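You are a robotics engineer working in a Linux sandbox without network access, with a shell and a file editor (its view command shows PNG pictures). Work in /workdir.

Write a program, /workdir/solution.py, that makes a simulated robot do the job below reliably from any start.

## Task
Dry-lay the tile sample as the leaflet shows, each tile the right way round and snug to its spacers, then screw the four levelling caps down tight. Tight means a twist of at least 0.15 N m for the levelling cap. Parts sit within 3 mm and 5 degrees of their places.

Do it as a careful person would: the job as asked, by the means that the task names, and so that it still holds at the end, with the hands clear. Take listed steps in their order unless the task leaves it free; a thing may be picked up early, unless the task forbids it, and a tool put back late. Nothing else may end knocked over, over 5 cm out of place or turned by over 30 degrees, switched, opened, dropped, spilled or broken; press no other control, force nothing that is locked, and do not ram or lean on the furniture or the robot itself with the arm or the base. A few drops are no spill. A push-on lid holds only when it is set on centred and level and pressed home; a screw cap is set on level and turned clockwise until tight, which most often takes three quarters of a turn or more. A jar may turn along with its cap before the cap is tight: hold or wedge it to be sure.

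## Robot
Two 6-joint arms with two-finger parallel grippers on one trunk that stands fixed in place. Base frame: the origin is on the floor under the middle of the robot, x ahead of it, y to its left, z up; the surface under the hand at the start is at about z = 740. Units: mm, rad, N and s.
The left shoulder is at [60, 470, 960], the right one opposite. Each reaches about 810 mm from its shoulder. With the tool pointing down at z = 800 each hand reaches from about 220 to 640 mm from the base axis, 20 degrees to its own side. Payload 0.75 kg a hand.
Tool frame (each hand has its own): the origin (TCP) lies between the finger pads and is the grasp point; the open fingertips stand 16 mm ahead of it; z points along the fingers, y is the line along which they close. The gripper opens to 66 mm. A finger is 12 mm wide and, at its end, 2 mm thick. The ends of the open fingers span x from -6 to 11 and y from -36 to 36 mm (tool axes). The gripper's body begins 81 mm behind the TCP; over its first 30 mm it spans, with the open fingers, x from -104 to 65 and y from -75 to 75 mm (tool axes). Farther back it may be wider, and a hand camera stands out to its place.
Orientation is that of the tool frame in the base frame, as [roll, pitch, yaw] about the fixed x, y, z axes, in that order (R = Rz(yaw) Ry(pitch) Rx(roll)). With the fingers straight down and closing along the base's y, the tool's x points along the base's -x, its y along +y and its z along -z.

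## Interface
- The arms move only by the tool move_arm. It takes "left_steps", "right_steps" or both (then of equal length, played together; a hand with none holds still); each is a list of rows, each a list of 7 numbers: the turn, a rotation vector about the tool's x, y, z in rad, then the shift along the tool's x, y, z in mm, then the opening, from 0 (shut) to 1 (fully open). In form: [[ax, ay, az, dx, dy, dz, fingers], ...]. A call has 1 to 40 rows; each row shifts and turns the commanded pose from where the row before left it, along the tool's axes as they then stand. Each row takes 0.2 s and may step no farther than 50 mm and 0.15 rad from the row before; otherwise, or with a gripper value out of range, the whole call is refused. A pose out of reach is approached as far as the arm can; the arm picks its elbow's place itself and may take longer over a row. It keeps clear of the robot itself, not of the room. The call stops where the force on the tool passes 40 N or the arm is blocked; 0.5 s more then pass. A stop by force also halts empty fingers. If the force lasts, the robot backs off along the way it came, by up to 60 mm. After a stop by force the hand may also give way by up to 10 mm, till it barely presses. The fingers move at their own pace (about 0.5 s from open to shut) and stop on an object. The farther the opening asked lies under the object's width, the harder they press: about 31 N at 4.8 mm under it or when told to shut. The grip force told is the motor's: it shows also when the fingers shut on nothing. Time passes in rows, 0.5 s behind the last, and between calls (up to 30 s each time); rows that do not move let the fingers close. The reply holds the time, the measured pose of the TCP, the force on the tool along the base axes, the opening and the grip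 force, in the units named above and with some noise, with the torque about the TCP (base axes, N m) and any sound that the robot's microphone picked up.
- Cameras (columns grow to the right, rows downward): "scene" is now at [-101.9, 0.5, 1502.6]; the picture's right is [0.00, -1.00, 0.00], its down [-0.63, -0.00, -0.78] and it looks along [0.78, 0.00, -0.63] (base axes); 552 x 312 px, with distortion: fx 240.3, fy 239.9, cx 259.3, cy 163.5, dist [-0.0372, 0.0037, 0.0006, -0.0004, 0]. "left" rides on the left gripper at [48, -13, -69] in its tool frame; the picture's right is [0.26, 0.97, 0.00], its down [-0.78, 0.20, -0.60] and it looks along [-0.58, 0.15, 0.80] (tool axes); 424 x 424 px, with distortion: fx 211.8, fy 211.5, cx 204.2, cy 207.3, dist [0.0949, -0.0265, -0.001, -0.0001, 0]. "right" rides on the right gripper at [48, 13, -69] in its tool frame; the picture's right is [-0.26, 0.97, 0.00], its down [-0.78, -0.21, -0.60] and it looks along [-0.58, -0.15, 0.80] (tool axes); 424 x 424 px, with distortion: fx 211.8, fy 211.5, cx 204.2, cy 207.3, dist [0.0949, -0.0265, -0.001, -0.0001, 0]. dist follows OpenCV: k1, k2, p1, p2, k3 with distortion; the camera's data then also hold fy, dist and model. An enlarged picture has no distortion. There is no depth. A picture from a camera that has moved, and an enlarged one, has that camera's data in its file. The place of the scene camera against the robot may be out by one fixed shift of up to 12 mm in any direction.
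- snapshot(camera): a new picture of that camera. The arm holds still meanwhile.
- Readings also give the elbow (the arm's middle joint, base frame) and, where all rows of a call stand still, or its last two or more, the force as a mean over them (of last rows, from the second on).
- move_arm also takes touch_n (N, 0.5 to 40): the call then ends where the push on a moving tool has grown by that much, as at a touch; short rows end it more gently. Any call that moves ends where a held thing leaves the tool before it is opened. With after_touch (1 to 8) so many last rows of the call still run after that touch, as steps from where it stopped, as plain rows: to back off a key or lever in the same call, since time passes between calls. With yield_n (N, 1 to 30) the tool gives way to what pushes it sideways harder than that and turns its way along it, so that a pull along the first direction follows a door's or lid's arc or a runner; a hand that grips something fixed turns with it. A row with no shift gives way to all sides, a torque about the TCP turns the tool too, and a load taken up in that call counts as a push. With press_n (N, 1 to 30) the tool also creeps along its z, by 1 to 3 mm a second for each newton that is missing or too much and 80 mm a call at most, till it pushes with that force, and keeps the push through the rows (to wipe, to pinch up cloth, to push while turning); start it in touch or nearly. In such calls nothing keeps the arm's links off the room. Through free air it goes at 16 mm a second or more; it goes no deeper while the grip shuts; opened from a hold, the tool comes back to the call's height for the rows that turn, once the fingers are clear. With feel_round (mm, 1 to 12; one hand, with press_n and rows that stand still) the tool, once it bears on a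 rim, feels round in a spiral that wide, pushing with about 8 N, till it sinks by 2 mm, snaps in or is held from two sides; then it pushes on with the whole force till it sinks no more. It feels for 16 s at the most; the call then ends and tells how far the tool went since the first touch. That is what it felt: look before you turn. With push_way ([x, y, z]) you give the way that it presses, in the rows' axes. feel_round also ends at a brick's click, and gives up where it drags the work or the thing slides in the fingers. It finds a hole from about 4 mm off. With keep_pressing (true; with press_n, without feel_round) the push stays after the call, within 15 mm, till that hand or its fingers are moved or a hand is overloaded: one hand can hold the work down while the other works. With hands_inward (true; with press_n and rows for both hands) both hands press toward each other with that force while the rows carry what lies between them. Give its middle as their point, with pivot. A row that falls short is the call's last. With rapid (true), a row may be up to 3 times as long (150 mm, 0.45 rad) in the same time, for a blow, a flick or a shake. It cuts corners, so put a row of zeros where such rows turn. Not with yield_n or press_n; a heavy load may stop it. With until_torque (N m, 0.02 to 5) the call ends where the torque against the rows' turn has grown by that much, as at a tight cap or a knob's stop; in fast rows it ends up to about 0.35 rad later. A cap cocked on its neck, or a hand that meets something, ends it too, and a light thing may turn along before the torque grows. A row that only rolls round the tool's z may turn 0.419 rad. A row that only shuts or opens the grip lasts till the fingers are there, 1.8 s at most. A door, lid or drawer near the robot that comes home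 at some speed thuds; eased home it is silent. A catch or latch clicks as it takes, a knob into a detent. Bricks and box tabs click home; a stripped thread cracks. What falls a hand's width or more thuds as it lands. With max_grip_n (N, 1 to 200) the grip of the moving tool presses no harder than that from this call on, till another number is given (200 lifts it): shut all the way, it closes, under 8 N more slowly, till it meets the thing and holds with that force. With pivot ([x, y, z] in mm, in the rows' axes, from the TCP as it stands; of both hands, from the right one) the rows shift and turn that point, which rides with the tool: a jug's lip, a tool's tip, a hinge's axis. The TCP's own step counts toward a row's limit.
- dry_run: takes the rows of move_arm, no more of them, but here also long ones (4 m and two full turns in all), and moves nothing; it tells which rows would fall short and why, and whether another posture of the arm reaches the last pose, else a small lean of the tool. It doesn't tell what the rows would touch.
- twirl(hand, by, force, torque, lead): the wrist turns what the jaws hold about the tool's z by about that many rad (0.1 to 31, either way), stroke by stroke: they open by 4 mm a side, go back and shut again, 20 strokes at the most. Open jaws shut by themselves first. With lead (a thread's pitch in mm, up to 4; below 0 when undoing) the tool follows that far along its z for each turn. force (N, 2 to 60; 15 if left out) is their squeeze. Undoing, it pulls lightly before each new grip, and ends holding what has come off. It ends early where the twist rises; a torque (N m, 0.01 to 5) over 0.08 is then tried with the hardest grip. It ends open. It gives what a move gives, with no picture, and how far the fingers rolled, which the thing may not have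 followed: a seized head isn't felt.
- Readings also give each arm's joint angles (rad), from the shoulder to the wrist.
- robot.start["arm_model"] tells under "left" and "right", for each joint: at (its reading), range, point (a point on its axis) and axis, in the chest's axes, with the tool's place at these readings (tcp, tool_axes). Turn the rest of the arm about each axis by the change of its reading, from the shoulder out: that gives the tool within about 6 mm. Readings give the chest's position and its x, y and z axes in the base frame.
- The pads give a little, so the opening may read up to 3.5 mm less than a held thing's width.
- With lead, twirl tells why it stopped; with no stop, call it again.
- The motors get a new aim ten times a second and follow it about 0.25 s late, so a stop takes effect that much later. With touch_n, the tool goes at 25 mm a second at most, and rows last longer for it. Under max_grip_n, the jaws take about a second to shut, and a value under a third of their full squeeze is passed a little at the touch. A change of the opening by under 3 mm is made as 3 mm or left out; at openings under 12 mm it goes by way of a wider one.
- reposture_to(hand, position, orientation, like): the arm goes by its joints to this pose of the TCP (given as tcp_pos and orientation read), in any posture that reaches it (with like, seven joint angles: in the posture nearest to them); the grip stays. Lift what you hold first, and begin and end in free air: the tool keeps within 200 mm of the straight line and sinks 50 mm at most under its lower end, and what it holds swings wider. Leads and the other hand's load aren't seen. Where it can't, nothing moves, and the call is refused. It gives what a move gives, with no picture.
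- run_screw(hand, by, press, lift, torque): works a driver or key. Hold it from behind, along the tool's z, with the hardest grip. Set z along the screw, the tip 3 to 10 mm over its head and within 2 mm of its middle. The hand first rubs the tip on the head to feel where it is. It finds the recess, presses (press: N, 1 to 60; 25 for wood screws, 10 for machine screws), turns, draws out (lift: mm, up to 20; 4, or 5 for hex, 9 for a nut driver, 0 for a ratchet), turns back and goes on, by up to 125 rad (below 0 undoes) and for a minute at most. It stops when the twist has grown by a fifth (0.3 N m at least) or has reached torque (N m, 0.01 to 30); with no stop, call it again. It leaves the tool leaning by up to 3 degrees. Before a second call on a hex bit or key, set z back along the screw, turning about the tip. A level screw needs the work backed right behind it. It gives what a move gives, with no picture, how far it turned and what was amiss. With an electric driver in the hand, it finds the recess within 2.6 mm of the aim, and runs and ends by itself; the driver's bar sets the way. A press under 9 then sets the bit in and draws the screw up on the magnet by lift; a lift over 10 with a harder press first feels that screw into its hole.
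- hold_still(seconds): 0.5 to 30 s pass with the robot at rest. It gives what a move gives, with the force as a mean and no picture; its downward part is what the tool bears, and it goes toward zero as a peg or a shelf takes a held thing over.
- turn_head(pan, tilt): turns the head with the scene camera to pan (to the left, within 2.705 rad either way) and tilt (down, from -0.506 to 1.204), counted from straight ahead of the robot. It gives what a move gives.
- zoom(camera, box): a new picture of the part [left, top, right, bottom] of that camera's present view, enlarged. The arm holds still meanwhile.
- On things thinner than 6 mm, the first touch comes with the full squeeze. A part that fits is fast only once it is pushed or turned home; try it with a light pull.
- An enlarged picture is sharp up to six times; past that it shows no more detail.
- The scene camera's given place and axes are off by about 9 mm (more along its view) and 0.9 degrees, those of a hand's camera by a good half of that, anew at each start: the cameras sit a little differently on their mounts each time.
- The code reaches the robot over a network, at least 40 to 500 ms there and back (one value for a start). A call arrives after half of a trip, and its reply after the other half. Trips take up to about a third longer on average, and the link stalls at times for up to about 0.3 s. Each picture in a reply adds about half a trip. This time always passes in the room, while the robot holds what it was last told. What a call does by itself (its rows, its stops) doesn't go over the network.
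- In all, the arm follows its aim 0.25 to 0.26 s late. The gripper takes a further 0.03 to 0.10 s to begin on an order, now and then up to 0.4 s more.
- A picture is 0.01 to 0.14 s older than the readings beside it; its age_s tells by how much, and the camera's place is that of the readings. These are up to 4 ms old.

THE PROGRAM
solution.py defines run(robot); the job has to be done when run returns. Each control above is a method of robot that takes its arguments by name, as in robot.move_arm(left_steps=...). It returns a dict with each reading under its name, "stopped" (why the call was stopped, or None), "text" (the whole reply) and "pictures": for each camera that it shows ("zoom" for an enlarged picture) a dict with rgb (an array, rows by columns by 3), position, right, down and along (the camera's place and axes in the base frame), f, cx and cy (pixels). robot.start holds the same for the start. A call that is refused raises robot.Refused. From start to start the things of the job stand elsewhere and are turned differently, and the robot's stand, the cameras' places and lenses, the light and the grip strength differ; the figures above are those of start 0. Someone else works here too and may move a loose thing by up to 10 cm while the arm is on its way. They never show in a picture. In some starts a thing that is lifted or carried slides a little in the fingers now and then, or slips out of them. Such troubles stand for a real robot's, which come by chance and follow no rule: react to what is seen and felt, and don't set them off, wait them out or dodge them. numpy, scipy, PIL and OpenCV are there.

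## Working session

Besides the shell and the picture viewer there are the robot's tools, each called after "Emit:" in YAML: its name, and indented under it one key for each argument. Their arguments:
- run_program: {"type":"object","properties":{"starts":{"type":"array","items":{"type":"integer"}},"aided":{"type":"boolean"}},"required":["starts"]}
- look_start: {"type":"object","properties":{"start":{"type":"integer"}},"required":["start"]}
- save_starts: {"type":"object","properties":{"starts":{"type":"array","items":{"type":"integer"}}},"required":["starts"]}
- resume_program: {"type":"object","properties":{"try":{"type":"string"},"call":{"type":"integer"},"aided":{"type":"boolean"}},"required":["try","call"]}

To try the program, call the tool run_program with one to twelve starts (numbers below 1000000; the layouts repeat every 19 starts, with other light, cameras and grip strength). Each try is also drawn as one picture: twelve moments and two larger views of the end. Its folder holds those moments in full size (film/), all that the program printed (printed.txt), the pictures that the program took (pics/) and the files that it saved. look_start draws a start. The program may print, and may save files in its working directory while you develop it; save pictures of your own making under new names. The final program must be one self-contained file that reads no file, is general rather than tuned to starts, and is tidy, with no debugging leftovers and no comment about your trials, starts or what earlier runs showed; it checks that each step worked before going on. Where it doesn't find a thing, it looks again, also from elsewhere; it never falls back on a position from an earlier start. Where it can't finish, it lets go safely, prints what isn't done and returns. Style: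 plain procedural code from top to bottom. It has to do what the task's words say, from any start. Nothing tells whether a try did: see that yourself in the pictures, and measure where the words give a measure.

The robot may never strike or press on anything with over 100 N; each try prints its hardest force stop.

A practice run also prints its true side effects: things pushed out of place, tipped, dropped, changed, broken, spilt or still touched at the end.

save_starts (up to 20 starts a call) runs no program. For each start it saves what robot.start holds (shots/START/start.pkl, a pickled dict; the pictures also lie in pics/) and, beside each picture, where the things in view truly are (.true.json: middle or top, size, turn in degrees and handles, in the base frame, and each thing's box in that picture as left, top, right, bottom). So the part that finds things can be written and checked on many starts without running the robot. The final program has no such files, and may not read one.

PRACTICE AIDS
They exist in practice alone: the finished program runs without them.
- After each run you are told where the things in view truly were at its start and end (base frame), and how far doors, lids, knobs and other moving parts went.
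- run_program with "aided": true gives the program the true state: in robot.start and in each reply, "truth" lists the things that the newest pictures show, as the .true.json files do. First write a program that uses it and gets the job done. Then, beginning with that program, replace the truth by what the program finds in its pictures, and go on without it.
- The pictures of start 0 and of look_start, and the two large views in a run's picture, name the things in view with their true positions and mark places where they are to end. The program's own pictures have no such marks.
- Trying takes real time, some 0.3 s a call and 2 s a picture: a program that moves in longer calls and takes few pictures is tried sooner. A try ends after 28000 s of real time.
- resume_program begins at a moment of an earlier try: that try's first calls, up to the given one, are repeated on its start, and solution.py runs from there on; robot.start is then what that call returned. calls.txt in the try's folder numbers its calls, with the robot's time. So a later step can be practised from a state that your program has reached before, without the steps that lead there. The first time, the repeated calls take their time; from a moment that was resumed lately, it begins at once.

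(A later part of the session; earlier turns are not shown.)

Emit:
run_program:
  starts: [13,18,16,2,4,5,9,10]
  aided: true

```text
start 13: the program ran to its end; ended at 1776 s after 1164 calls; force stops 0; side effects: none; picture: runs/035_start13/film.png
truly, at the start (base frame, mm): edge tile middle [398.0, 180.0, 748.0], turned -61.0 degrees; corner tile middle [425.0, 291.0, 748.0], turned 95.0 degrees; edge tile middle [384.0, -305.0, 748.0], turned 157.0 degrees; corner tile middle [399.0, -202.0, 748.0], turned -149.0 degrees; edge tile middle [525.0, 348.0, 748.0], turned 27.0 degrees; corner tile middle [531.0, 257.0, 748.0], turned 3.0 degrees; edge tile middle [493.0, -152.0, 748.0], turned 0.0 degrees; corner tile middle [544.0, -328.0, 748.0], turned -177.0 degrees; levelling cap middle [679.0, 316.0, 754.0], turned 133.0 degrees; levelling cap middle [661.0, 217.0, 754.0], turned -166.0 degrees; levelling cap middle [712.0, -140.0, 754.0], turned -179.0 degrees; levelling cap middle [620.0, -164.0, 754.0], turned 176.0 degrees
truly, at the end (base frame, mm): edge tile middle [540.0, 80.0, 760.0], turned 0.0 degrees; corner tile middle [480.0, 81.0, 760.0], turned 90.0 degrees; edge tile middle [540.0, -41.0, 760.0], turned -180.0 degrees; corner tile middle [479.0, -41.0, 760.0], turned -180.0 degrees; edge tile middle [601.0, 20.0, 760.0], turned -90.0 degrees; corner tile middle [601.0, 80.0, 760.0], turned 0.0 degrees; edge tile middle [479.0, 20.0, 760.0], turned 90.0 degrees; corner tile middle [601.0, -41.0, 760.0], turned -90.0 degrees; levelling cap middle [510.0, 50.0, 782.0], turned 60.0 degrees; levelling cap middle [571.0, 50.0, 782.0], turned 146.0 degrees; levelling cap middle [510.0, -11.0, 782.0], turned 159.0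 degrees; levelling cap middle [570.0, -11.0, 782.0], turned -146.0 degrees

start 18: the program ran to its end; ended at 2194 s after 1300 calls; force stops 0; side effects: none; picture: runs/035_start18/film.png
truly, at the start (base frame, mm): edge tile middle [405.0, 190.0, 748.0], turned 75.0 degrees; corner tile middle [448.0, 431.0, 748.0], turned 145.0 degrees; edge tile middle [473.0, -349.0, 748.0], turned 92.0 degrees; corner tile middle [435.0, -143.0, 748.0], turned 5.0 degrees; edge tile middle [524.0, 310.0, 748.0], turned -86.0 degrees; corner tile middle [510.0, 194.0, 748.0], turned -56.0 degrees; edge tile middle [554.0, -144.0, 748.0], turned -86.0 degrees; corner tile middle [564.0, -315.0, 748.0], turned 142.0 degrees; levelling cap middle [615.0, 319.0, 754.0], turned -76.0 degrees; levelling cap middle [647.0, 226.0, 754.0], turned -40.0 degrees; levelling cap middle [673.0, -259.0, 754.0], turned -41.0 degrees; levelling cap middle [755.0, -294.0, 754.0], turned 97.0 degrees
truly, at the end (base frame, mm): edge tile middle [540.0, 81.0, 760.0], turned -1.0 degrees; corner tile middle [480.0, 81.0, 760.0], turned 90.0 degrees; edge tile middle [479.0, 20.0, 760.0], turned 90.0 degrees; corner tile middle [601.0, -41.0, 760.0], turned -90.0 degrees; edge tile middle [601.0, 20.0, 760.0], turned -90.0 degrees; corner tile middle [601.0, 80.0, 760.0], turned -1.0 degrees; edge tile middle [540.0, -41.0, 760.0], turned -179.0 degrees; corner tile middle [479.0, -41.0, 760.0], turned 180.0 degrees; levelling cap middle [571.0, 50.0, 782.0], turned -74.0 degrees; levelling cap middle [510.0, 50.0, 782.0], turned -63.0 degrees; levelling cap middle [570.0, -11.0, 782.0], turned 12.0 degrees; levelling cap middle [510.0, -11.0, 782.0], turned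 126.0 degrees

start 16: the program ran to its end; ended at 1791 s after 1186 calls; force stops 0; side effects: none; picture: runs/035_start16/film.png
truly, at the start (base frame, mm): edge tile middle [423.0, 183.0, 748.0], turned 177.0 degrees; corner tile middle [402.0, 297.0, 748.0], turned 115.0 degrees; edge tile middle [467.0, -404.0, 748.0], turned -36.0 degrees; corner tile middle [384.0, -235.0, 748.0], turned -45.0 degrees; edge tile middle [423.0, 395.0, 748.0], turned -114.0 degrees; corner tile middle [576.0, 258.0, 748.0], turned -166.0 degrees; edge tile middle [577.0, -232.0, 748.0], turned 79.0 degrees; corner tile middle [484.0, -265.0, 748.0], turned -120.0 degrees; levelling cap middle [622.0, 384.0, 754.0], turned -52.0 degrees; levelling cap middle [622.0, 184.0, 754.0], turned 71.0 degrees; levelling cap middle [677.0, -129.0, 754.0], turned 171.0 degrees; levelling cap middle [672.0, -226.0, 754.0], turned -109.0 degrees
truly, at the end (base frame, mm): edge tile middle [601.0, 20.0, 760.0], turned -90.0 degrees; corner tile middle [601.0, 80.0, 760.0], turned -1.0 degrees; edge tile middle [479.0, 20.0, 760.0], turned 90.0 degrees; corner tile middle [479.0, -41.0, 760.0], turned -180.0 degrees; edge tile middle [540.0, 80.0, 760.0], turned 0.0 degrees; corner tile middle [479.0, 80.0, 760.0], turned 90.0 degrees; edge tile middle [540.0, -41.0, 760.0], turned 180.0 degrees; corner tile middle [601.0, -41.0, 760.0], turned -90.0 degrees; levelling cap middle [510.0, 50.0, 782.0], turned -45.0 degrees; levelling cap middle [571.0, 50.0, 782.0], turned 71.0 degrees; levelling cap middle [510.0, -11.0, 782.0], turned -173.0 degrees; levelling cap middle [570.0, -11.0, 782.0], turned -60.0 degrees

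start 2: the program ran to its end; ended at 2117 s after 1262 calls; force stops 0; side effects: none; picture: runs/035_start2/film.png
truly, at the start (base frame, mm): edge tile middle [441.0, 226.0, 748.0], turned -69.0 degrees; corner tile middle [430.0, 331.0, 748.0], turned 89.0 degrees; edge tile middle [391.0, -320.0, 748.0], turned -108.0 degrees; corner tile middle [422.0, -177.0, 748.0], turned -104.0 degrees; edge tile middle [539.0, 443.0, 748.0], turned 155.0 degrees; corner tile middle [557.0, 234.0, 748.0], turned -24.0 degrees; edge tile middle [567.0, -175.0, 748.0], turned -180.0 degrees; corner tile middle [525.0, -345.0, 748.0], turned -53.0 degrees; levelling cap middle [548.0, 351.0, 754.0], turned -60.0 degrees; levelling cap middle [647.0, 209.0, 754.0], turned 35.0 degrees; levelling cap middle [702.0, -241.0, 754.0], turned -179.0 degrees; levelling cap middle [663.0, -306.0, 754.0], turned -39.0 degrees
truly, at the end (base frame, mm): edge tile middle [540.0, 80.0, 760.0], turned 0.0 degrees; corner tile middle [479.0, 80.0, 760.0], turned 90.0 degrees; edge tile middle [479.0, 20.0, 760.0], turned 90.0 degrees; corner tile middle [601.0, -41.0, 760.0], turned -89.0 degrees; edge tile middle [601.0, 20.0, 760.0], turned -91.0 degrees; corner tile middle [601.0, 80.0, 760.0], turned -1.0 degrees; edge tile middle [540.0, -41.0, 760.0], turned 180.0 degrees; corner tile middle [480.0, -41.0, 760.0], turned -179.0 degrees; levelling cap middle [510.0, 50.0, 782.0], turned -93.0 degrees; levelling cap middle [571.0, 50.0, 782.0], turned 33.0 degrees; levelling cap middle [510.0, -11.0, 782.0], turned -161.0 degrees; levelling cap middle [570.0, -11.0, 782.0], turned 14.0 degrees

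start 4: the program ran to its end; ended at 1833 s after 1258 calls; force stops 0; side effects: none; picture: runs/035_start4/film.png
truly, at the start (base frame, mm): edge tile middle [371.0, 174.0, 748.0], turned 126.0 degrees; corner tile middle [416.0, 321.0, 748.0], turned -85.0 degrees; edge tile middle [491.0, -377.0, 748.0], turned -41.0 degrees; corner tile middle [376.0, -140.0, 748.0], turned -84.0 degrees; edge tile middle [506.0, 405.0, 748.0], turned 77.0 degrees; corner tile middle [540.0, 250.0, 748.0], turned 178.0 degrees; edge tile middle [469.0, -182.0, 748.0], turned 51.0 degrees; corner tile middle [590.0, -253.0, 748.0], turned -11.0 degrees; levelling cap middle [580.0, 371.0, 754.0], turned -169.0 degrees; levelling cap middle [689.0, 202.0, 754.0], turned 85.0 degrees; levelling cap middle [693.0, -229.0, 754.0], turned -96.0 degrees; levelling cap middle [682.0, -351.0, 754.0], turned 141.0 degrees
truly, at the end (base frame, mm): edge tile middle [601.0, 20.0, 760.0], turned -90.0 degrees; corner tile middle [601.0, 80.0, 760.0], turned -1.0 degrees; edge tile middle [479.0, 19.0, 760.0], turned 91.0 degrees; corner tile middle [480.0, -42.0, 760.0], turned -179.0 degrees; edge tile middle [540.0, 81.0, 760.0], turned 0.0 degrees; corner tile middle [479.0, 80.0, 760.0], turned 90.0 degrees; edge tile middle [540.0, -41.0, 760.0], turned -180.0 degrees; corner tile middle [601.0, -41.0, 760.0], turned -89.0 degrees; levelling cap middle [571.0, 50.0, 782.0], turned -156.0 degrees; levelling cap middle [510.0, 50.0, 782.0], turned 51.0 degrees; levelling cap middle [510.0, -11.0, 782.0], turned -70.0 degrees; levelling cap middle [570.0, -11.0, 782.0], turned -160.0 degrees

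start 5: the program ran to its end; ended at 1141 s after 804 calls; force stops 0; side effects: none; picture: runs/035_start5/film.png
truly, at the start (base frame, mm): edge tile middle [435.0, 120.0, 748.0], turned -44.0 degrees; corner tile middle [512.0, 308.0, 748.0], turned -91.0 degrees; edge tile middle [404.0, -504.0, 748.0], turned 77.0 degrees; corner tile middle [390.0, -330.0, 748.0], turned 35.0 degrees; edge tile middle [426.0, 215.0, 748.0], turned -172.0 degrees; corner tile middle [554.0, 162.0, 748.0], turned -5.0 degrees; edge tile middle [537.0, -331.0, 748.0], turned 60.0 degrees; corner tile middle [510.0, -451.0, 748.0], turned -154.0 degrees; levelling cap middle [607.0, 334.0, 754.0], turned -64.0 degrees; levelling cap middle [558.0, 84.0, 754.0], turned -37.0 degrees; levelling cap middle [663.0, -248.0, 754.0], turned 63.0 degrees; levelling cap middle [729.0, -368.0, 754.0], turned -161.0 degrees
truly, at the end (base frame, mm): edge tile middle [540.0, -141.0, 760.0], turned 179.0 degrees; corner tile middle [512.0, 308.0, 748.0], turned -91.0 degrees; edge tile middle [542.0, -227.0, 757.0], turned 163.0 degrees; corner tile middle [390.0, -330.0, 748.0], turned 35.0 degrees; edge tile middle [540.0, -18.0, 760.0], turned -1.0 degrees; corner tile middle [554.0, 162.0, 748.0], turned -5.0 degrees; edge tile middle [618.0, -85.0, 760.0], turned -86.0 degrees; corner tile middle [510.0, -451.0, 748.0], turned -154.0 degrees; levelling cap middle [607.0, 334.0, 754.0], turned -64.0 degrees; levelling cap middle [558.0, 84.0, 754.0], turned -37.0 degrees; levelling cap middle [663.0, -248.0, 754.0], turned 63.0 degrees; levelling cap middle [729.0, -368.0, 754.0], turned -161.0 degrees

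start 9: the program ran to its end; ended at 2353 s after 1378 calls; force stops 0; side effects: none; picture: runs/035_start9/film.png
truly, at the start (base frame, mm): edge tile middle [410.0, 189.0, 748.0], turned 92.0 degrees; corner tile middle [447.0, 407.0, 748.0], turned -49.0 degrees; edge tile middle [409.0, -328.0, 748.0], turned -88.0 degrees; corner tile middle [435.0, -213.0, 748.0], turned -48.0 degrees; edge tile middle [552.0, 288.0, 748.0], turned -5.0 degrees; corner tile middle [375.0, 97.0, 748.0], turned 79.0 degrees; edge tile middle [565.0, -231.0, 748.0], turned 34.0 degrees; corner tile middle [515.0, -334.0, 748.0], turned 74.0 degrees; levelling cap middle [619.0, 372.0, 754.0], turned 86.0 degrees; levelling cap middle [646.0, 237.0, 754.0], turned -95.0 degrees; levelling cap middle [647.0, -137.0, 754.0], turned 30.0 degrees; levelling cap middle [683.0, -308.0, 754.0], turned -123.0 degrees
truly, at the end (base frame, mm): edge tile middle [540.0, 81.0, 760.0], turned 0.0 degrees; corner tile middle [602.0, 80.0, 760.0], turned -1.0 degrees; edge tile middle [479.0, 19.0, 760.0], turned 90.0 degrees; corner tile middle [479.0, -41.0, 760.0], turned -179.0 degrees; edge tile middle [602.0, 20.0, 760.0], turned -91.0 degrees; corner tile middle [479.0, 80.0, 760.0], turned 90.0 degrees; edge tile middle [540.0, -41.0, 760.0], turned -179.0 degrees; corner tile middle [601.0, -41.0, 760.0], turned -89.0 degrees; levelling cap middle [571.0, 50.0, 782.0], turned 9.0 degrees; levelling cap middle [510.0, 50.0, 782.0], turned -105.0 degrees; levelling cap middle [570.0, -11.0, 782.0], turned 21.0 degrees; levelling cap middle [510.0, -11.0, 782.0], turned -70.0 degrees

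start 10: the program ran to its end; ended at 1311 s after 788 calls; force stops 0; side effects: none; picture: runs/035_start10/film.png
truly, at the start (base frame, mm): edge tile middle [358.0, 186.0, 748.0], turned 146.0 degrees; corner tile middle [365.0, 330.0, 748.0], turned -38.0 degrees; edge tile middle [370.0, -387.0, 748.0], turned -30.0 degrees; corner tile middle [362.0, -235.0, 748.0], turned -108.0 degrees; edge tile middle [492.0, 328.0, 748.0], turned 78.0 degrees; corner tile middle [482.0, 198.0, 748.0], turned -108.0 degrees; edge tile middle [556.0, -254.0, 748.0], turned -111.0 degrees; corner tile middle [553.0, -380.0, 748.0], turned 130.0 degrees; levelling cap middle [611.0, 369.0, 754.0], turned 13.0 degrees; levelling cap middle [645.0, 209.0, 754.0], turned 16.0 degrees; levelling cap middle [635.0, -251.0, 754.0], turned 47.0 degrees; levelling cap middle [691.0, -322.0, 754.0], turned -20.0 degrees
truly, at the end (base frame, mm): edge tile middle [429.0, -30.0, 760.0], turned 90.0 degrees; corner tile middle [365.0, 330.0, 748.0], turned -38.0 degrees; edge tile middle [490.0, -91.0, 760.0], turned 180.0 degrees; corner tile middle [362.0, -235.0, 748.0], turned -108.0 degrees; edge tile middle [490.0, 31.0, 760.0], turned 0.0 degrees; corner tile middle [482.0, 198.0, 748.0], turned -108.0 degrees; edge tile middle [554.0, -30.0, 760.0], turned -88.0 degrees; corner tile middle [553.0, -380.0, 748.0], turned 130.0 degrees; levelling cap middle [611.0, 369.0, 754.0], turned 13.0 degrees; levelling cap middle [645.0, 209.0, 754.0], turned 16.0 degrees; levelling cap middle [635.0, -251.0, 754.0], turned 47.0 degrees; levelling cap middle [691.0, -322.0, 754.0], turned -20.0 degrees
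```

```bash
cd /workdir; cat dev/v.sh; for r in 13 18 16 2 4 5 9 10; do tail -n 3100 runs/035_start$r/printed.txt | grep -E "^passed|Not done|All eight" | cut -c1-330; grep "Trying anew" runs/035_start$r/printed.txt | sort | uniq -c; done
```

```text
#!/bin/bash
# v.sh run [pattern] : the main lines of a run's print
f=$(ls -d /workdir/runs/$1*|head -1)/printed.txt
grep -E "^(WORK|survey|press|plan|screw|stopped|Trying|Giving|Not done|All eight|passed|Trace|.*Error)|  slide|  post gap${2:+|$2}" $f | cut -c1-${W:-170}
All eight tiles are laid and all four caps are tight.
passed {('edge', 0): 2, ('edge', 1): 1, ('edge', 3): 1, ('edge', 2): 1, ('corner', 0): 1, ('corner', 3): 1, ('corner', 1): 1, ('corner', 2): 1, ('cap', 0): 1, ('cap', 3): 1, ('cap', 1): 1, ('cap', 2): 1}
All eight tiles are laid and all four caps are tight.
passed {('edge', 0): 6, ('edge', 1): 1, ('edge', 3): 2, ('edge', 2): 1, ('corner', 0): 1, ('corner', 3): 1, ('corner', 1): 1, ('corner', 2): 1, ('cap', 0): 1, ('cap', 3): 1, ('cap', 1): 1, ('cap', 2): 1}
All eight tiles are laid and all four caps are tight.
passed {('edge', 0): 2, ('edge', 1): 1, ('edge', 3): 1, ('edge', 2): 1, ('corner', 3): 1, ('corner', 0): 1, ('corner', 2): 1, ('corner', 1): 1, ('cap', 0): 1, ('cap', 3): 1, ('cap', 1): 1, ('cap', 2): 1}
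All eight tiles are laid and all four caps are tight.
passed {('edge', 0): 2, ('edge', 1): 1, ('edge', 3): 1, ('edge', 2): 1, ('corner', 0): 1, ('corner', 3): 1, ('corner', 1): 1, ('corner', 2): 1, ('cap', 0): 1, ('cap', 3): 1, ('cap', 1): 1, ('cap', 2): 1}
All eight tiles are laid and all four caps are tight.
passed {('edge', 0): 3, ('edge', 1): 1, ('edge', 3): 1, ('edge', 2): 1, ('corner', 0): 1, ('corner', 3): 1, ('corner', 1): 1, ('corner', 2): 1, ('cap', 0): 1, ('cap', 3): 1, ('cap', 1): 1, ('cap', 2): 1}
Not done: laying the far edge tile, laying the near edge tile, laying the far left corner tile, laying the near left corner tile, laying the near right corner tile, laying the far right corner tile, tightening the far left cap, tightening the near left cap, tightening the near right cap, tightening the far right cap.
passed {('edge', 0): 7, ('edge', 1): 6, ('edge', 3): 7, ('edge', 2): 7}
      7 Trying anew: no loose edge was found.
      1 Trying anew: the right arm was stopped: stopped in row 19 (right hand): the held thing left the tool; the commanded pose is now the measured one.
All eight tiles are laid and all four caps are tight.
passed {('edge', 0): 3, ('edge', 1): 1, ('edge', 3): 1, ('edge', 2): 1, ('corner', 0): 1, ('corner', 3): 1, ('corner', 1): 1, ('corner', 2): 1, ('cap', 0): 1, ('cap', 3): 1, ('cap', 1): 1, ('cap', 2): 1}
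Not done: laying the far edge tile, laying the far left corner tile, laying the near left corner tile, laying the near right corner tile, laying the far right corner tile, tightening the far left cap, tightening the near left cap, tightening the near right cap, tightening the far right cap.
passed {('edge', 0): 7, ('edge', 1): 2, ('edge', 3): 3, ('edge', 2): 3}
```

```bash
cd /workdir && W=150 dev/v.sh 035_start5 | cut -c1-150
```

```text
survey EEEEKKKKCCCC min share 1.00
survey EEEEKKKKCCCC min share 1.00
WORK ('edge', 0) 1
plan edge 0 cost 25.3 of 22.1 right arrives [ 521.55 -329.71]
press plan right ((30, 0, 50, 0, 0), 0) cost 7.9
  slide edge 0 [ 16.43 -32.46   2.67] slip [-0.67 -1.44 -0.07] rim 5 room 15 t 181 [16.36 -7.46  2.52]
  slide edge 0 [ 18.63 -24.53   3.59] slip [ -5.76 -17.51  -1.32] rim -11 room 4 t 208 [ 17.43 -10.58   2.87]
survey EEEEKKKKCCCC min share 0.98 e0(18.6 -24.3 3.6)
WORK ('edge', 0) 2
press plan right ((35, -6, 50, 0, 0), 0) cost 4.8
  slide edge 0 [ 18.36 -24.33   3.66] slip [-0.52  0.52  0.38] rim 5 room 16 t 231 [ 17.35 -10.36   2.88]
  slide edge 0 [ 18.67 -23.21   3.73] slip [ -4.3  -11.43  -0.83] rim -6 room 3 t 249 [17.41 -9.26  2.86]
survey EEEEKKKKCCCC min share 0.99 e0(18.9 -23.2 3.7)
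WORK ('edge', 0) 3
press plan right ((35, 0, 50, 0, 0), 0) cost 3.6
  slide edge 0 [ 19.   -23.15   3.59] slip [ 0.08 -0.77 -0.41] rim 6 room 17 t 274 [17.45 -9.23  2.82]
  slide edge 0 [ 19.62 -19.86   3.87] slip [ -2.16 -11.63  -1.91] rim -5 room 5 t 287 [17.37 -6.04  2.71]
survey EEEEKKKKCCCC min share 0.99 e0(19.5 -19.8 4.2)
WORK ('edge', 0) 4
press plan right ((35, 0, 50, 0, 0), 0) cost 3.5
  slide edge 0 [ 19.46 -19.72   3.95] slip [ 0.23 -0.92 -0.28] rim 6 room 15 t 311 [17.36 -5.87  2.71]
  slide edge 0 [ 19.71 -18.47   4.15] slip [ -3.41 -13.34  -0.85] rim -7 room 1 t 331 [17.3  -4.68  2.63]
survey EEEEKKKKCCCC min share 0.99 e0(19.8 -18.5 4.2)
WORK ('edge', 0) 5
press plan right ((35, 0, 50, 0, 0), 0) cost 3.6
  slide edge 0 [ 19.41 -18.56   4.17] slip [-0.15 -1.31 -0.2 ] rim 5 room 13 t 356 [17.3  -4.72  2.64]
  slide edge 0 [ 20.45 -17.27   4.01] slip [ -3.28 -13.46  -0.98] rim -7 room 4 t 374 [18.04 -7.56  2.95]
survey EEEEKKKKCCCC min share 1.00 e0(20.1 -17.3 4.3)
WORK ('edge', 0) 6
press plan right ((39, 0, 50, 0, 0), 0) cost 2.9
  slide edge 0 [ 20.03 -17.28   4.09] slip [ 0.42 -0.29 -0.38] rim 6 room 13 t 399 [17.09 -3.59  2.51]
  slide edge 0 [ 17.54 -11.66   4.48] slip [ 2.62 -7.64  1.06] rim -1 room 5 t 418 [17.27 -3.5   2.5 ]
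survey EEEEKKKKCCCC min share 1.00 e0(17.5 -11.5 4.6)
WORK ('edge', 0) 7
press plan right ((35, 12, 50, 0, 0), 0) cost 7.5
  slide edge 0 [ 17.77 -11.01   4.46] slip [-0.9  -0.49 -0.01] rim 9 room 13 t 443 [17.26 -3.5   2.5 ]
  slide edge 0 [18.24 -8.8   4.43] slip [-2.51 -5.23  1.73] rim 4 room 14 t 453 [17.24 -3.5   2.5 ]
  slide edge 0 [17.87 -4.55  4.22] slip [-2.54 -6.95  2.73] rim 2 room 6 t 457 [9.06 0.21 2.5 ]
survey EEEEKKKKCCCC min share 1.00 e0(17.6 -4.8 4.3)
WORK ('edge', 1) 1
plan edge 1 cost 19.8 of 16.8 left arrives [410.04 217.52]
press plan right ((35, 0, 50, 0, 0), 0) cost 3.5
  slide edge 1 [32.43  8.84 -2.73] slip [-0.24 -0.53 -0.2 ] rim 9 room 12 t 528 [19.14  4.42 -2.54]
  slide edge 1 [25.68  5.85 -3.08] slip [ 6.8   1.2  -0.51] rim 5 room 11 t 534 [16.56  3.5  -2.5 ]
  slide edge 1 [20.96  4.23 -3.86] slip [11.01  2.23 -1.41] rim 2 room 9 t 537 [16.95  3.5  -2.5 ]
survey EEEEKKKKCCCC min share 1.00 e0(17.6 -4.8 4.3) e1(20.5 4.0 -3.5)
WORK ('edge', 1) 2
press plan right ((35, 0, 50, 0, 0), 0) cost 3.5
  slide edge 1 [20.96  4.03 -3.33] slip [ 0.1  -0.93  0.21] rim 8 room 13 t 563 [16.69  3.5  -2.5 ]
  slide edge 1 [20.53  4.27 -3.5 ] slip [ 3.46 -0.27 -0.22] rim 9 room 8 t 565 [ 8.72  0.18 -2.5 ]
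  slide edge 1 [18.41  3.46 -3.92] slip [12.77  2.79 -1.01] rim -0 room 3 t 570 [ 8.92 -0.05 -2.5 ]
survey EEEEKKKKCCCC min share 1.00 e0(17.6 -4.8 4.3) e1(17.9 3.2 -3.6)
WORK ('edge', 1) 3
press plan right ((35, 0, 50, 0, 0), 0) cost 3.3
  slide edge 1 [18.2   3.38 -3.45] slip [-0.7  -0.11 -0.08] rim 9 room 9 t 596 [ 8.69  0.2  -2.5 ]
  slide edge 1 [12.5   0.97 -3.92] slip [ 5.61  1.79 -0.93] rim 7 room 3 t 601 [10.42 -3.05 -2.5 ]
  slide edge 1 [12.22  0.15 -3.83] slip [ 7.29  4.76 -2.39] rim 4 room -1 t 618 [10.37 -3.   -2.5 ]
survey EEEEKKKKCCCC min share 1.00 e0(17.6 -4.8 4.3) e1(11.8 -0.2 -3.7)
WORK ('edge', 1) 4
press plan right ((35, 0, 50, 0, 0), 0) cost 3.1
  slide edge 1 [12.07  0.15 -3.46] slip [-0.38 -0.2   0.01] rim 9 room 8 t 643 [10.2  -2.81 -2.5 ]
  slide edge 1 [11.64 -0.29 -3.44] slip [ 0.15  2.14 -1.  ] rim 7 room 5 t 653 [10.14 -2.79 -2.5 ]
  slide edge 1 [10.93 -1.79 -2.94] slip [ 0.69  2.28 -1.43] rim 7 room 4 t 662 [6.43 0.   0.88]
  slide edge 1 [ 8.64 -1.16 -2.63] slip [ 3.11  1.87 -3.42] rim 6 room 2 t 664 [4.14 0.   0.79]
  slide edge 1 [ 8.09 -1.06 -3.04] slip [ 7.3  -0.47 -5.95] rim 7 room 2 t 666 [3.59 0.   0.91]
  slide edge 1 [ 6.19 -0.45 -2.32] slip [ 9.97 -1.54 -7.43] rim 4 room 2 t 668 [1.69 0.   0.7 ]
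  slide edge 1 [ 5.82 -0.48 -2.17] slip [13.61 -4.13 -9.39] rim 1 room 0 t 670 [ 1.84 -0.06  0.32]
survey EEEEKKKKCCCC min share 1.00 e0(17.6 -4.8 4.3) e1(5.5 -0.8 -1.9)
WORK ('edge', 1) 5
press plan right ((30, 0, 50, 0, 0), 0) cost 3.8
  slide edge 1 [ 5.53 -0.26 -1.7 ] slip [-1.01 -1.15 -0.41] rim 9 room 6 t 695 [-2.5   0.    0.51]
  slide edge 1 [ 4.37  0.02 -1.26] slip [ 5.34 -2.1  -1.38] rim 6 room 2 t 698 [-2.5   0.    0.38]
  slide edge 1 [ 3.73 -0.46 -1.85] slip [11.09 -3.87 -3.47] rim 1 room 1 t 701 [-0.26 -0.16 -0.31]
survey EEEEKKKKCCCC min share 1.00 e0(17.6 -4.8 4.3) e1(3.1 -0.6 -1.7)
WORK ('edge', 1) 6
press plan right ((30, 0, 50, 0, 0), 0) cost 3.7
  slide edge 1 [ 3.18 -0.15 -1.53] slip [-0.34 -0.76 -0.1 ] rim 9 room 5 t 726 [-2.5   0.    0.46]
  slide edge 1 [ 2.74  0.1  -1.18] slip [ 4.62 -0.78 -1.25] rim 7 room 2 t 731 [-2.5   0.    0.35]
  slide edge 1 [ 1.43 -0.05 -1.61] slip [ 9.11 -1.25 -2.77] rim 3 room -1 t 734 [-2.5   0.    0.48]
survey EEEEKKKKCCCC min share 1.00 e0(17.6 -4.8 4.3) e1(1.5 -0.6 -1.5)
WORK ('edge', 3) 1
plan edge 3 cost 6.3 of 4.9 right arrives [ 387.96 -502.73]
stopped right stopped in row 19 (right hand): the held thing left the tool; the commanded pose is now the measured one
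Trying anew: the right arm was stopped: stopped in row 19 (right hand): the held thing left the tool; the commanded pose is now the measured one.
survey EEEKKKKCCCC min share 1.00 e0(17.6 -4.8 4.3) e1(1.5 -0.6 -1.5)
WORK ('edge', 3) 2
plan edge 3 cost 30.6 of 4.9 left relay [419.04 121.7 ]
survey EEEKKKKCCCC min share 1.00 e0(17.6 -4.8 4.3) e1(1.5 -0.6 -1.5)
WORK ('edge', 3) 3
plan edge 3 cost 8.1 of 4.9 right arrives [383.79 100.86]
press plan right ((30, 30, 50, 0, 0), 0) cost 6.1
  slide edge 3 [10.59  5.19 -2.09] slip [ 1.26 -1.01  0.03] rim 4 room 15 t 874 [ 9.09 -2.08 -2.5 ]
  slide edge 3 [10.2   2.69 -2.05] slip [1.92 4.3  0.59] rim 1 room 13 t 878 [ 8.7  -2.06 -2.5 ]
survey EEEKKKKCCCC min share 1.00 e0(17.6 -4.8 4.3) e1(1.5 -0.6 -1.5) e3(10.7 2.2 -2.2)
WORK ('edge', 3) 4
press plan right ((30, 30, 50, 0, 0), 0) cost 6.1
  slide edge 3 [ 9.81  2.81 -2.05] slip [0.52 0.09 0.06] rim 5 room 15 t 903 [ 8.31 -2.05 -2.5 ]
  slide edge 3 [ 9.79  2.24 -2.04] slip [1.44 3.88 0.47] rim 1 room 13 t 905 [ 8.29 -2.05 -2.5 ]
survey EEEKKKKCCCC min share 1.00 e0(17.6 -4.8 4.3) e1(1.5 -0.6 -1.5) e3(10.5 1.6 -2.2)
WORK ('edge', 3) 5
press plan right ((30, 30, 50, 0, 0), 0) cost 6.1
  slide edge 3 [ 9.71  2.08 -2.1 ] slip [ 1.63 -2.63  0.17] rim 3 room 14 t 928 [ 8.21 -2.08 -2.5 ]
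  slide edge 3 [ 9.53  1.68 -2.01] slip [2.21 0.48 0.69] rim 5 room 13 t 930 [ 8.03 -2.04 -2.5 ]
  slide edge 3 [ 9.39  1.15 -1.99] slip [3.34 3.78 0.91] rim 2 room 11 t 933 [ 7.89 -2.03 -2.5 ]
survey EEEKKKKCCCC min share 1.00 e0(17.6 -4.8 4.3) e1(1.5 -0.6 -1.5) e3(10.1 0.5 -2.2)
WORK ('edge', 3) 6
press plan right ((30, 30, 50, 0, 0), 0) cost 6.0
  slide edge 3 [ 9.38  0.96 -2.1 ] slip [ 0.46 -1.69  0.26] rim 3 room 15 t 956 [ 7.88 -2.08 -2.5 ]
  slide edge 3 [ 8.82 -1.49 -2.  ] slip [1.23 0.25 0.53] rim 5 room 5 t 958 [-2.5  0.   0.6]
  slide edge 3 [ 4.72 -0.87 -2.03] slip [ 8.01 -0.11 -2.08] rim 5 room 1 t 974 [0.22 0.   0.61]
  slide edge 3 [ 3.66 -0.91 -2.03] slip [10.92 -1.15 -4.36] rim 4 room -1 t 979 [-0.27 -0.12  0.27]
survey EEEKKKKCCCC min share 1.00 e0(17.6 -4.8 4.3) e1(1.5 -0.6 -1.5) e3(3.4 -0.9 -2.3)
WORK ('edge', 3) 7
press plan right ((23, -6, 43, 0, 0), 0) cost 5.8
  slide edge 3 [ 3.51 -0.8  -2.4 ] slip [ 1.16 -0.65 -0.05] rim 9 room 6 t 1005 [-0.99  0.    0.72]
  slide edge 3 [ 2.06 -0.52 -2.29] slip [ 3.7  -0.97 -2.28] rim 7 room 9 t 1012 [7.   0.   0.69]
  slide edge 3 [ 3.05 -0.38 -2.16] slip [-1.05 -0.4  -4.04] rim 10 room 7 t 1016 [-1.45  0.    0.65]
  slide edge 3 [ 1.53 -0.37 -2.02] slip [ 1.53 -1.53 -5.94] rim 9 room 11 t 1022 [7.   0.   0.61]
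  slide edge 3 [ 2.37 -0.5  -1.84] slip [-4.01 -0.96 -7.87] rim 8 room 9 t 1027 [-2.5   0.    0.55]
  slide edge 3 [ 0.75 -0.14 -1.73] slip [-1.84 -1.47 -9.35] rim 10 room 7 t 1035 [-2.5   0.    0.52]
  slide edge 3 [ 0.21 -0.14 -1.28] slip [  0.32  -2.15 -10.62] rim 12 room 6 t 1039 [-2.5   0.    0.39]
  slide edge 3 [ 0.12 -0.05 -1.02] slip [  2.48  -2.81 -11.44] rim 10 room 5 t 1041 snug
survey EEEKKKKCCCC min share 0.98 e0(17.6 -4.8 4.3) e1(1.5 -0.6 -1.5) e3(0.0 0.0 -0.7)
WORK ('edge', 2) 1
Trying anew: no loose edge was found.
survey EEEKKKKCCCC min share 0.98 e0(17.6 -4.8 4.3) e1(1.5 -0.6 -1.5) e3(0.0 0.0 -0.7)
WORK ('edge', 2) 2
Trying anew: no loose edge was found.
survey EEEKKKKCCCC min share 0.98 e0(17.6 -4.8 4.3) e1(1.5 -0.6 -1.5) e3(0.0 0.0 -0.7)
WORK ('edge', 2) 3
Trying anew: no loose edge was found.
survey EEEKKKKCCCC min share 0.98 e0(17.6 -4.8 4.3) e1(1.5 -0.6 -1.5) e3(0.0 0.0 -0.7)
WORK ('edge', 2) 4
Trying anew: no loose edge was found.
survey EEEKKKKCCCC min share 0.98 e0(17.6 -4.8 4.3) e1(1.5 -0.6 -1.5) e3(0.0 0.0 -0.7)
WORK ('edge', 2) 5
Trying anew: no loose edge was found.
survey EEEKKKKCCCC min share 0.98 e0(17.6 -4.8 4.3) e1(1.5 -0.6 -1.5) e3(0.0 0.0 -0.7)
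WORK ('edge', 2) 6
Trying anew: no loose edge was found.
survey EEEKKKKCCCC min share 0.98 e0(17.6 -4.8 4.3) e1(1.5 -0.6 -1.5) e3(0.0 0.0 -0.7)
WORK ('edge', 2) 7
Trying anew: no loose edge was found.
survey EEEKKKKCCCC min share 0.98 e0(17.6 -4.8 4.3) e1(1.5 -0.6 -1.5) e3(0.0 0.0 -0.7)
Not done: laying the far edge tile, laying the near edge tile, laying the far left corner tile, laying the near left corner tile, laying the near righ
passed {('edge', 0): 7, ('edge', 1): 6, ('edge', 3): 7, ('edge', 2): 7}
```

```bash
cd /workdir && W=150 dev/v.sh 035_start10 | cut -c1-150 | head -90
```

```text
survey EEEEKKKKCCCC min share 1.00
survey EEEEKKKKCCCC min share 1.00
WORK ('edge', 0) 1
plan edge 0 cost 22.7 of 21.8 right arrives [ 556.06 -268.22]
press plan right ((30, -6, 50, 0, 0), 0) cost 6.6
  slide edge 0 [ 16.25 -34.11   2.1 ] slip [-0.07  0.57  0.15] rim 6 room 17 t 196 [16.1  -9.11  2.43]
  slide edge 0 [ 18.43 -23.92   3.58] slip [ -3.89 -13.47  -0.64] rim -7 room 5 t 232 [17.33 -9.97  2.84]
survey EEEEKKKKCCCC min share 0.98 e0(18.5 -23.3 3.7)
WORK ('edge', 0) 2
press plan right ((35, -6, 50, 0, 0), 0) cost 2.4
  slide edge 0 [ 18.34 -23.41   3.68] slip [-0.58  0.26 -0.08] rim 6 room 18 t 262 [17.3  -9.45  2.85]
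  slide edge 0 [ 18.62 -16.63   3.82] slip [-1.75 -6.2   0.53] rim -0 room 4 t 284 [16.93 -3.5   2.5 ]
survey EEEEKKKKCCCC min share 1.00 e0(19.2 -16.0 4.0)
WORK ('edge', 0) 3
press plan right ((35, 0, 50, 0, 0), 0) cost 1.2
  slide edge 0 [ 19.31 -15.89   3.98] slip [-1.43 -0.91  0.01] rim 7 room 15 t 317 [17.01 -3.5   2.5 ]
  slide edge 0 [ 19.91 -14.38   3.77] slip [ -2.47 -11.98  -1.18] rim -4 room 5 t 337 [16.9 -3.5  2.5]
survey EEEEKKKKCCCC min share 1.00 e0(19.4 -14.5 4.1)
WORK ('edge', 0) 4
press plan right ((35, 6, 50, 0, 0), 0) cost 4.4
  slide edge 0 [ 19.66 -14.22   3.99] slip [-0.58 -0.75  0.03] rim 9 room 14 t 368 [17.02 -3.5   2.5 ]
  slide edge 0 [20.28 -9.12  4.04] slip [-2.04 -7.21  1.35] rim 2 room 12 t 386 [17.04 -3.5   2.5 ]
survey EEEEKKKKCCCC min share 1.00 e0(19.9 -8.7 4.2)
WORK ('edge', 0) 5
press plan right ((35, 6, 50, 0, 0), 0) cost 3.9
  slide edge 0 [19.99 -8.79  3.94] slip [-0.76  0.24  0.33] rim 9 room 13 t 417 [16.99 -3.5   2.5 ]
  slide edge 0 [12.06  2.31  4.82] slip [ 1.63 -2.9   2.02] rim 6 room 12 t 440 [23.06  0.69  1.45]
  slide edge 0 [15.62  1.84  4.25] slip [-5.1  -2.39  4.7 ] rim 6 room 10 t 450 [9.07 0.23 2.5 ]
  slide edge 0 [13.85  1.25  4.21] slip [ 0.62 -0.85  6.36] rim 7 room 11 t 456 [18.05  1.25  2.5 ]
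  slide edge 0 [15.83  1.71  3.93] slip [-1.75 -1.38  7.55] rim 6 room 8 t 460 [8.92 0.06 2.5 ]
  slide edge 0 [13.23  0.23  3.65] slip [2.1  0.41 8.34] rim 7 room 5 t 465 [10.29  2.9   2.5 ]
  slide edge 0 [11.86  1.3   3.42] slip [3.98 0.1  9.49] rim 6 room 4 t 475 [10.18  2.78  2.5 ]
  slide edge 0 [11.21  1.8   3.29] slip [ 4.57 -0.24 10.42] rim 6 room 2 t 479 [7.25 1.28 2.05]
  slide edge 0 [10.42  1.65  3.22] slip [ 7.47  0.93 11.38] rim 6 room 1 t 482 [ 6.67  0.27 -0.27]
survey EEEEKKKKCCCC min share 1.00 e0(9.5 1.3 3.3)
WORK ('edge', 0) 6
press plan right ((35, 0, 43, 0, 0), 0) cost 4.9
  slide edge 0 [10.11  1.76  3.35] slip [0.18 0.13 0.11] rim 11 room 9 t 514 [ 5.61  0.   -1.01]
  slide edge 0 [7.97 0.69 2.69] slip [2.43 0.49 2.13] rim 10 room 7 t 517 [ 3.47  0.   -0.81]
  slide edge 0 [7.96 0.61 2.51] slip [6.88 2.4  4.17] rim 8 room 6 t 520 [ 3.46  0.   -0.75]
  slide edge 0 [7.68 0.54 2.26] slip [10.99  4.07  5.99] rim 6 room 5 t 524 [ 3.18  0.   -0.68]
  slide edge 0 [7.29 0.47 2.24] slip [15.46  5.74  7.75] rim 2 room 2 t 527 [ 2.79  0.   -0.67]
survey EEEEKKKKCCCC min share 1.00 e0(6.9 0.3 2.3)
WORK ('edge', 0) 7
press plan right ((35, 0, 43, 0, 0), 0) cost 4.8
  slide edge 0 [7.45 0.78 2.38] slip [-0.56  1.29  0.16] rim 10 room 9 t 558 [ 2.95  0.   -0.71]
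  slide edge 0 [7.1  0.8  2.21] slip [4.19 2.36 2.1 ] rim 9 room 8 t 561 [ 2.6   0.   -0.66]
  slide edge 0 [6.73 0.81 1.94] slip [9.05 4.17 3.77] rim 7 room 5 t 564 [-2.5   0.   -0.58]
  slide edge 0 [3.9  0.57 1.73] slip [16.67  5.77  5.42] rim -0 room 2 t 570 [-0.09  0.22  0.33]
survey EEEEKKKKCCCC min share 1.00 e0(3.3 0.5 2.0)
WORK ('edge', 1) 1
plan edge 1 cost 6.2 of 5.4 left arrives [492.64 314.82]
press plan left ((30, 0, 43, 0, 0), 0) cost 4.3
  slide edge 1 [11.78  1.4  -2.41] slip [ 0.77 -0.84  0.15] rim 12 room 16 t 631 [ 9.7  -2.25 -2.5 ]
  slide edge 1 [11.62  1.11 -2.37] slip [2.44 2.11 0.19] rim 10 room 17 t 636 [ 9.67 -2.22 -2.5 ]
  slide edge 1 [10.8  -0.16 -2.42] slip [3.18 3.92 0.24] rim 9 room 13 t 639 [6.3  0.   0.73]
  slide edge 1 [ 8.53 -0.12 -2.17] slip [ 5.37  5.02 -2.52] rim 7 room 9 t 650 [4.03 0.   0.65]
  slide edge 1 [ 6.5  -0.42 -2.09] slip [ 7.2   4.84 -5.36] rim 5 room 7 t 661 [2.   0.   0.63]
  slide edge 1 [ 4.05 -0.44 -1.6 ] slip [ 9.    4.6  -7.63] rim 2 room 1 t 679 [-2.5   0.    0.48]
survey EEEEKKKKCCCC min share 1.00 e0(3.3 0.5 2.0) e1(3.7 -0.6 -1.6)
WORK ('edge', 1) 2
press plan left ((30, 0, 43, 0, 0), 0) cost 4.0
  slide edge 1 [ 3.56 -0.65 -1.54] slip [ 0.4  -0.22 -0.04] rim 13 room 6 t 710 [-2.5   0.    0.46]
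  slide edge 1 [ 3.05 -0.52 -1.41] slip [ 5.8  -1.79 -1.64] rim 7 room 1 t 728 [-2.5   0.    0.42]
  slide edge 1 [-0.01 -0.2  -0.58] slip [ 7.82 -2.04 -2.69] rim 4 room 0 t 741 snug
survey EEEEKKKKCCCC min share 1.00 e0(3.3 0.5 2.0) e1(-0.1 -0.3 -0.5)
WORK ('edge', 3) 1
plan edge 3 cost 7.6 of 5.0 right arrives [ 370.26 -402.2 ]
press plan right ((30, 6, 50, 0, 0), 0) cost 5.0
  slide edge 3 [13.19  4.08 -2.52] slip [ 0.55 -0.64 -0.14] rim 9 room 20 t 810 [17.25  4.08 -2.5 ]
  slide edge 3 [15.74  3.22 -2.58] slip [-0.81 -0.39 -0.2 ] rim 9 room 13 t 812 [ 8.28  0.66 -2.5 ]
  slide edge 3 [ 7.93 -0.94 -1.99] slip [5.21 2.42 0.18] rim 6 room 2 t 839 [ 0.96 -0.31 -0.26]
  slide edge 3 [ 4.99 -0.63 -2.06] slip [ 8.01  1.89 -0.66] rim 4 room 0 t 870 [ 1.03 -0.08  0.3 ]
survey EEEEKKKKCCCC min share 1.00 e0(3.3 0.5 2.0) e1(-0.1 -0.3 -0.5) e3(5.1 -0.6 -1.9)
WORK ('edge', 3) 2
press plan right ((30, 6, 50, 0, 0), 0) cost 5.2
  slide edge 3 [ 5.22 -0.67 -1.89] slip [ 0.12  0.24 -0.07] rim 9 room 5 t 900 [-2.5   0.    0.57]
  slide edge 3 [ 2.76 -0.36 -1.81] slip [ 5.07  0.13 -2.5 ] rim 7 room 1 t 911 [-2.5   0.    0.54]
  slide edge 3 [ 1.78 -0.22 -1.78] slip [ 6.96 -0.49 -4.02] rim 6 room 0 t 929 [-2.21 -0.01  0.38]
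survey EEEEKKKKCCCC min share 1.00 e0(3.3 0.5 2.0) e1(-0.1 -0.3 -0.5) e3(1.8 -0.3 -1.8)
WORK ('edge', 3) 3
press plan right ((23, 0, 50, 0, -6), 0) cost 5.4
  slide edge 3 [ 1.64 -0.16 -1.93] slip [-0.03 -0.71  0.16] rim 5 room 8 t 962 [-2.5   0.    0.58]
  slide edge 3 [ 1.07 -0.22 -1.86] slip [ 2.82 -1.11 -1.62] rim 6 room 6 t 974 [-2.5   0.    0.56]
  slide edge 3 [ 0.09 -0.04 -1.18] slip [ 4.95 -0.85 -2.96] rim 6 room 5 t 982 [-2.5   0.    0.35]
  slide edge 3 [-0.29  0.22 -0.32] slip [ 6.87 -1.39 -2.87] rim 5 room 4 t 988 snug
survey EEEEKKKKCCCC min share 0.99 e0(3.3 0.5 2.0) e1(-0.1 -0.3 -0.5) e3(-0.2 0.2 -0.1)
WORK ('edge', 2) 1
plan edge 2 cost 8.9 of 5.0 left arrives [358.24 172.96]
press plan left ((30, 6, 43, 0, 0), 0) cost 4.9
```

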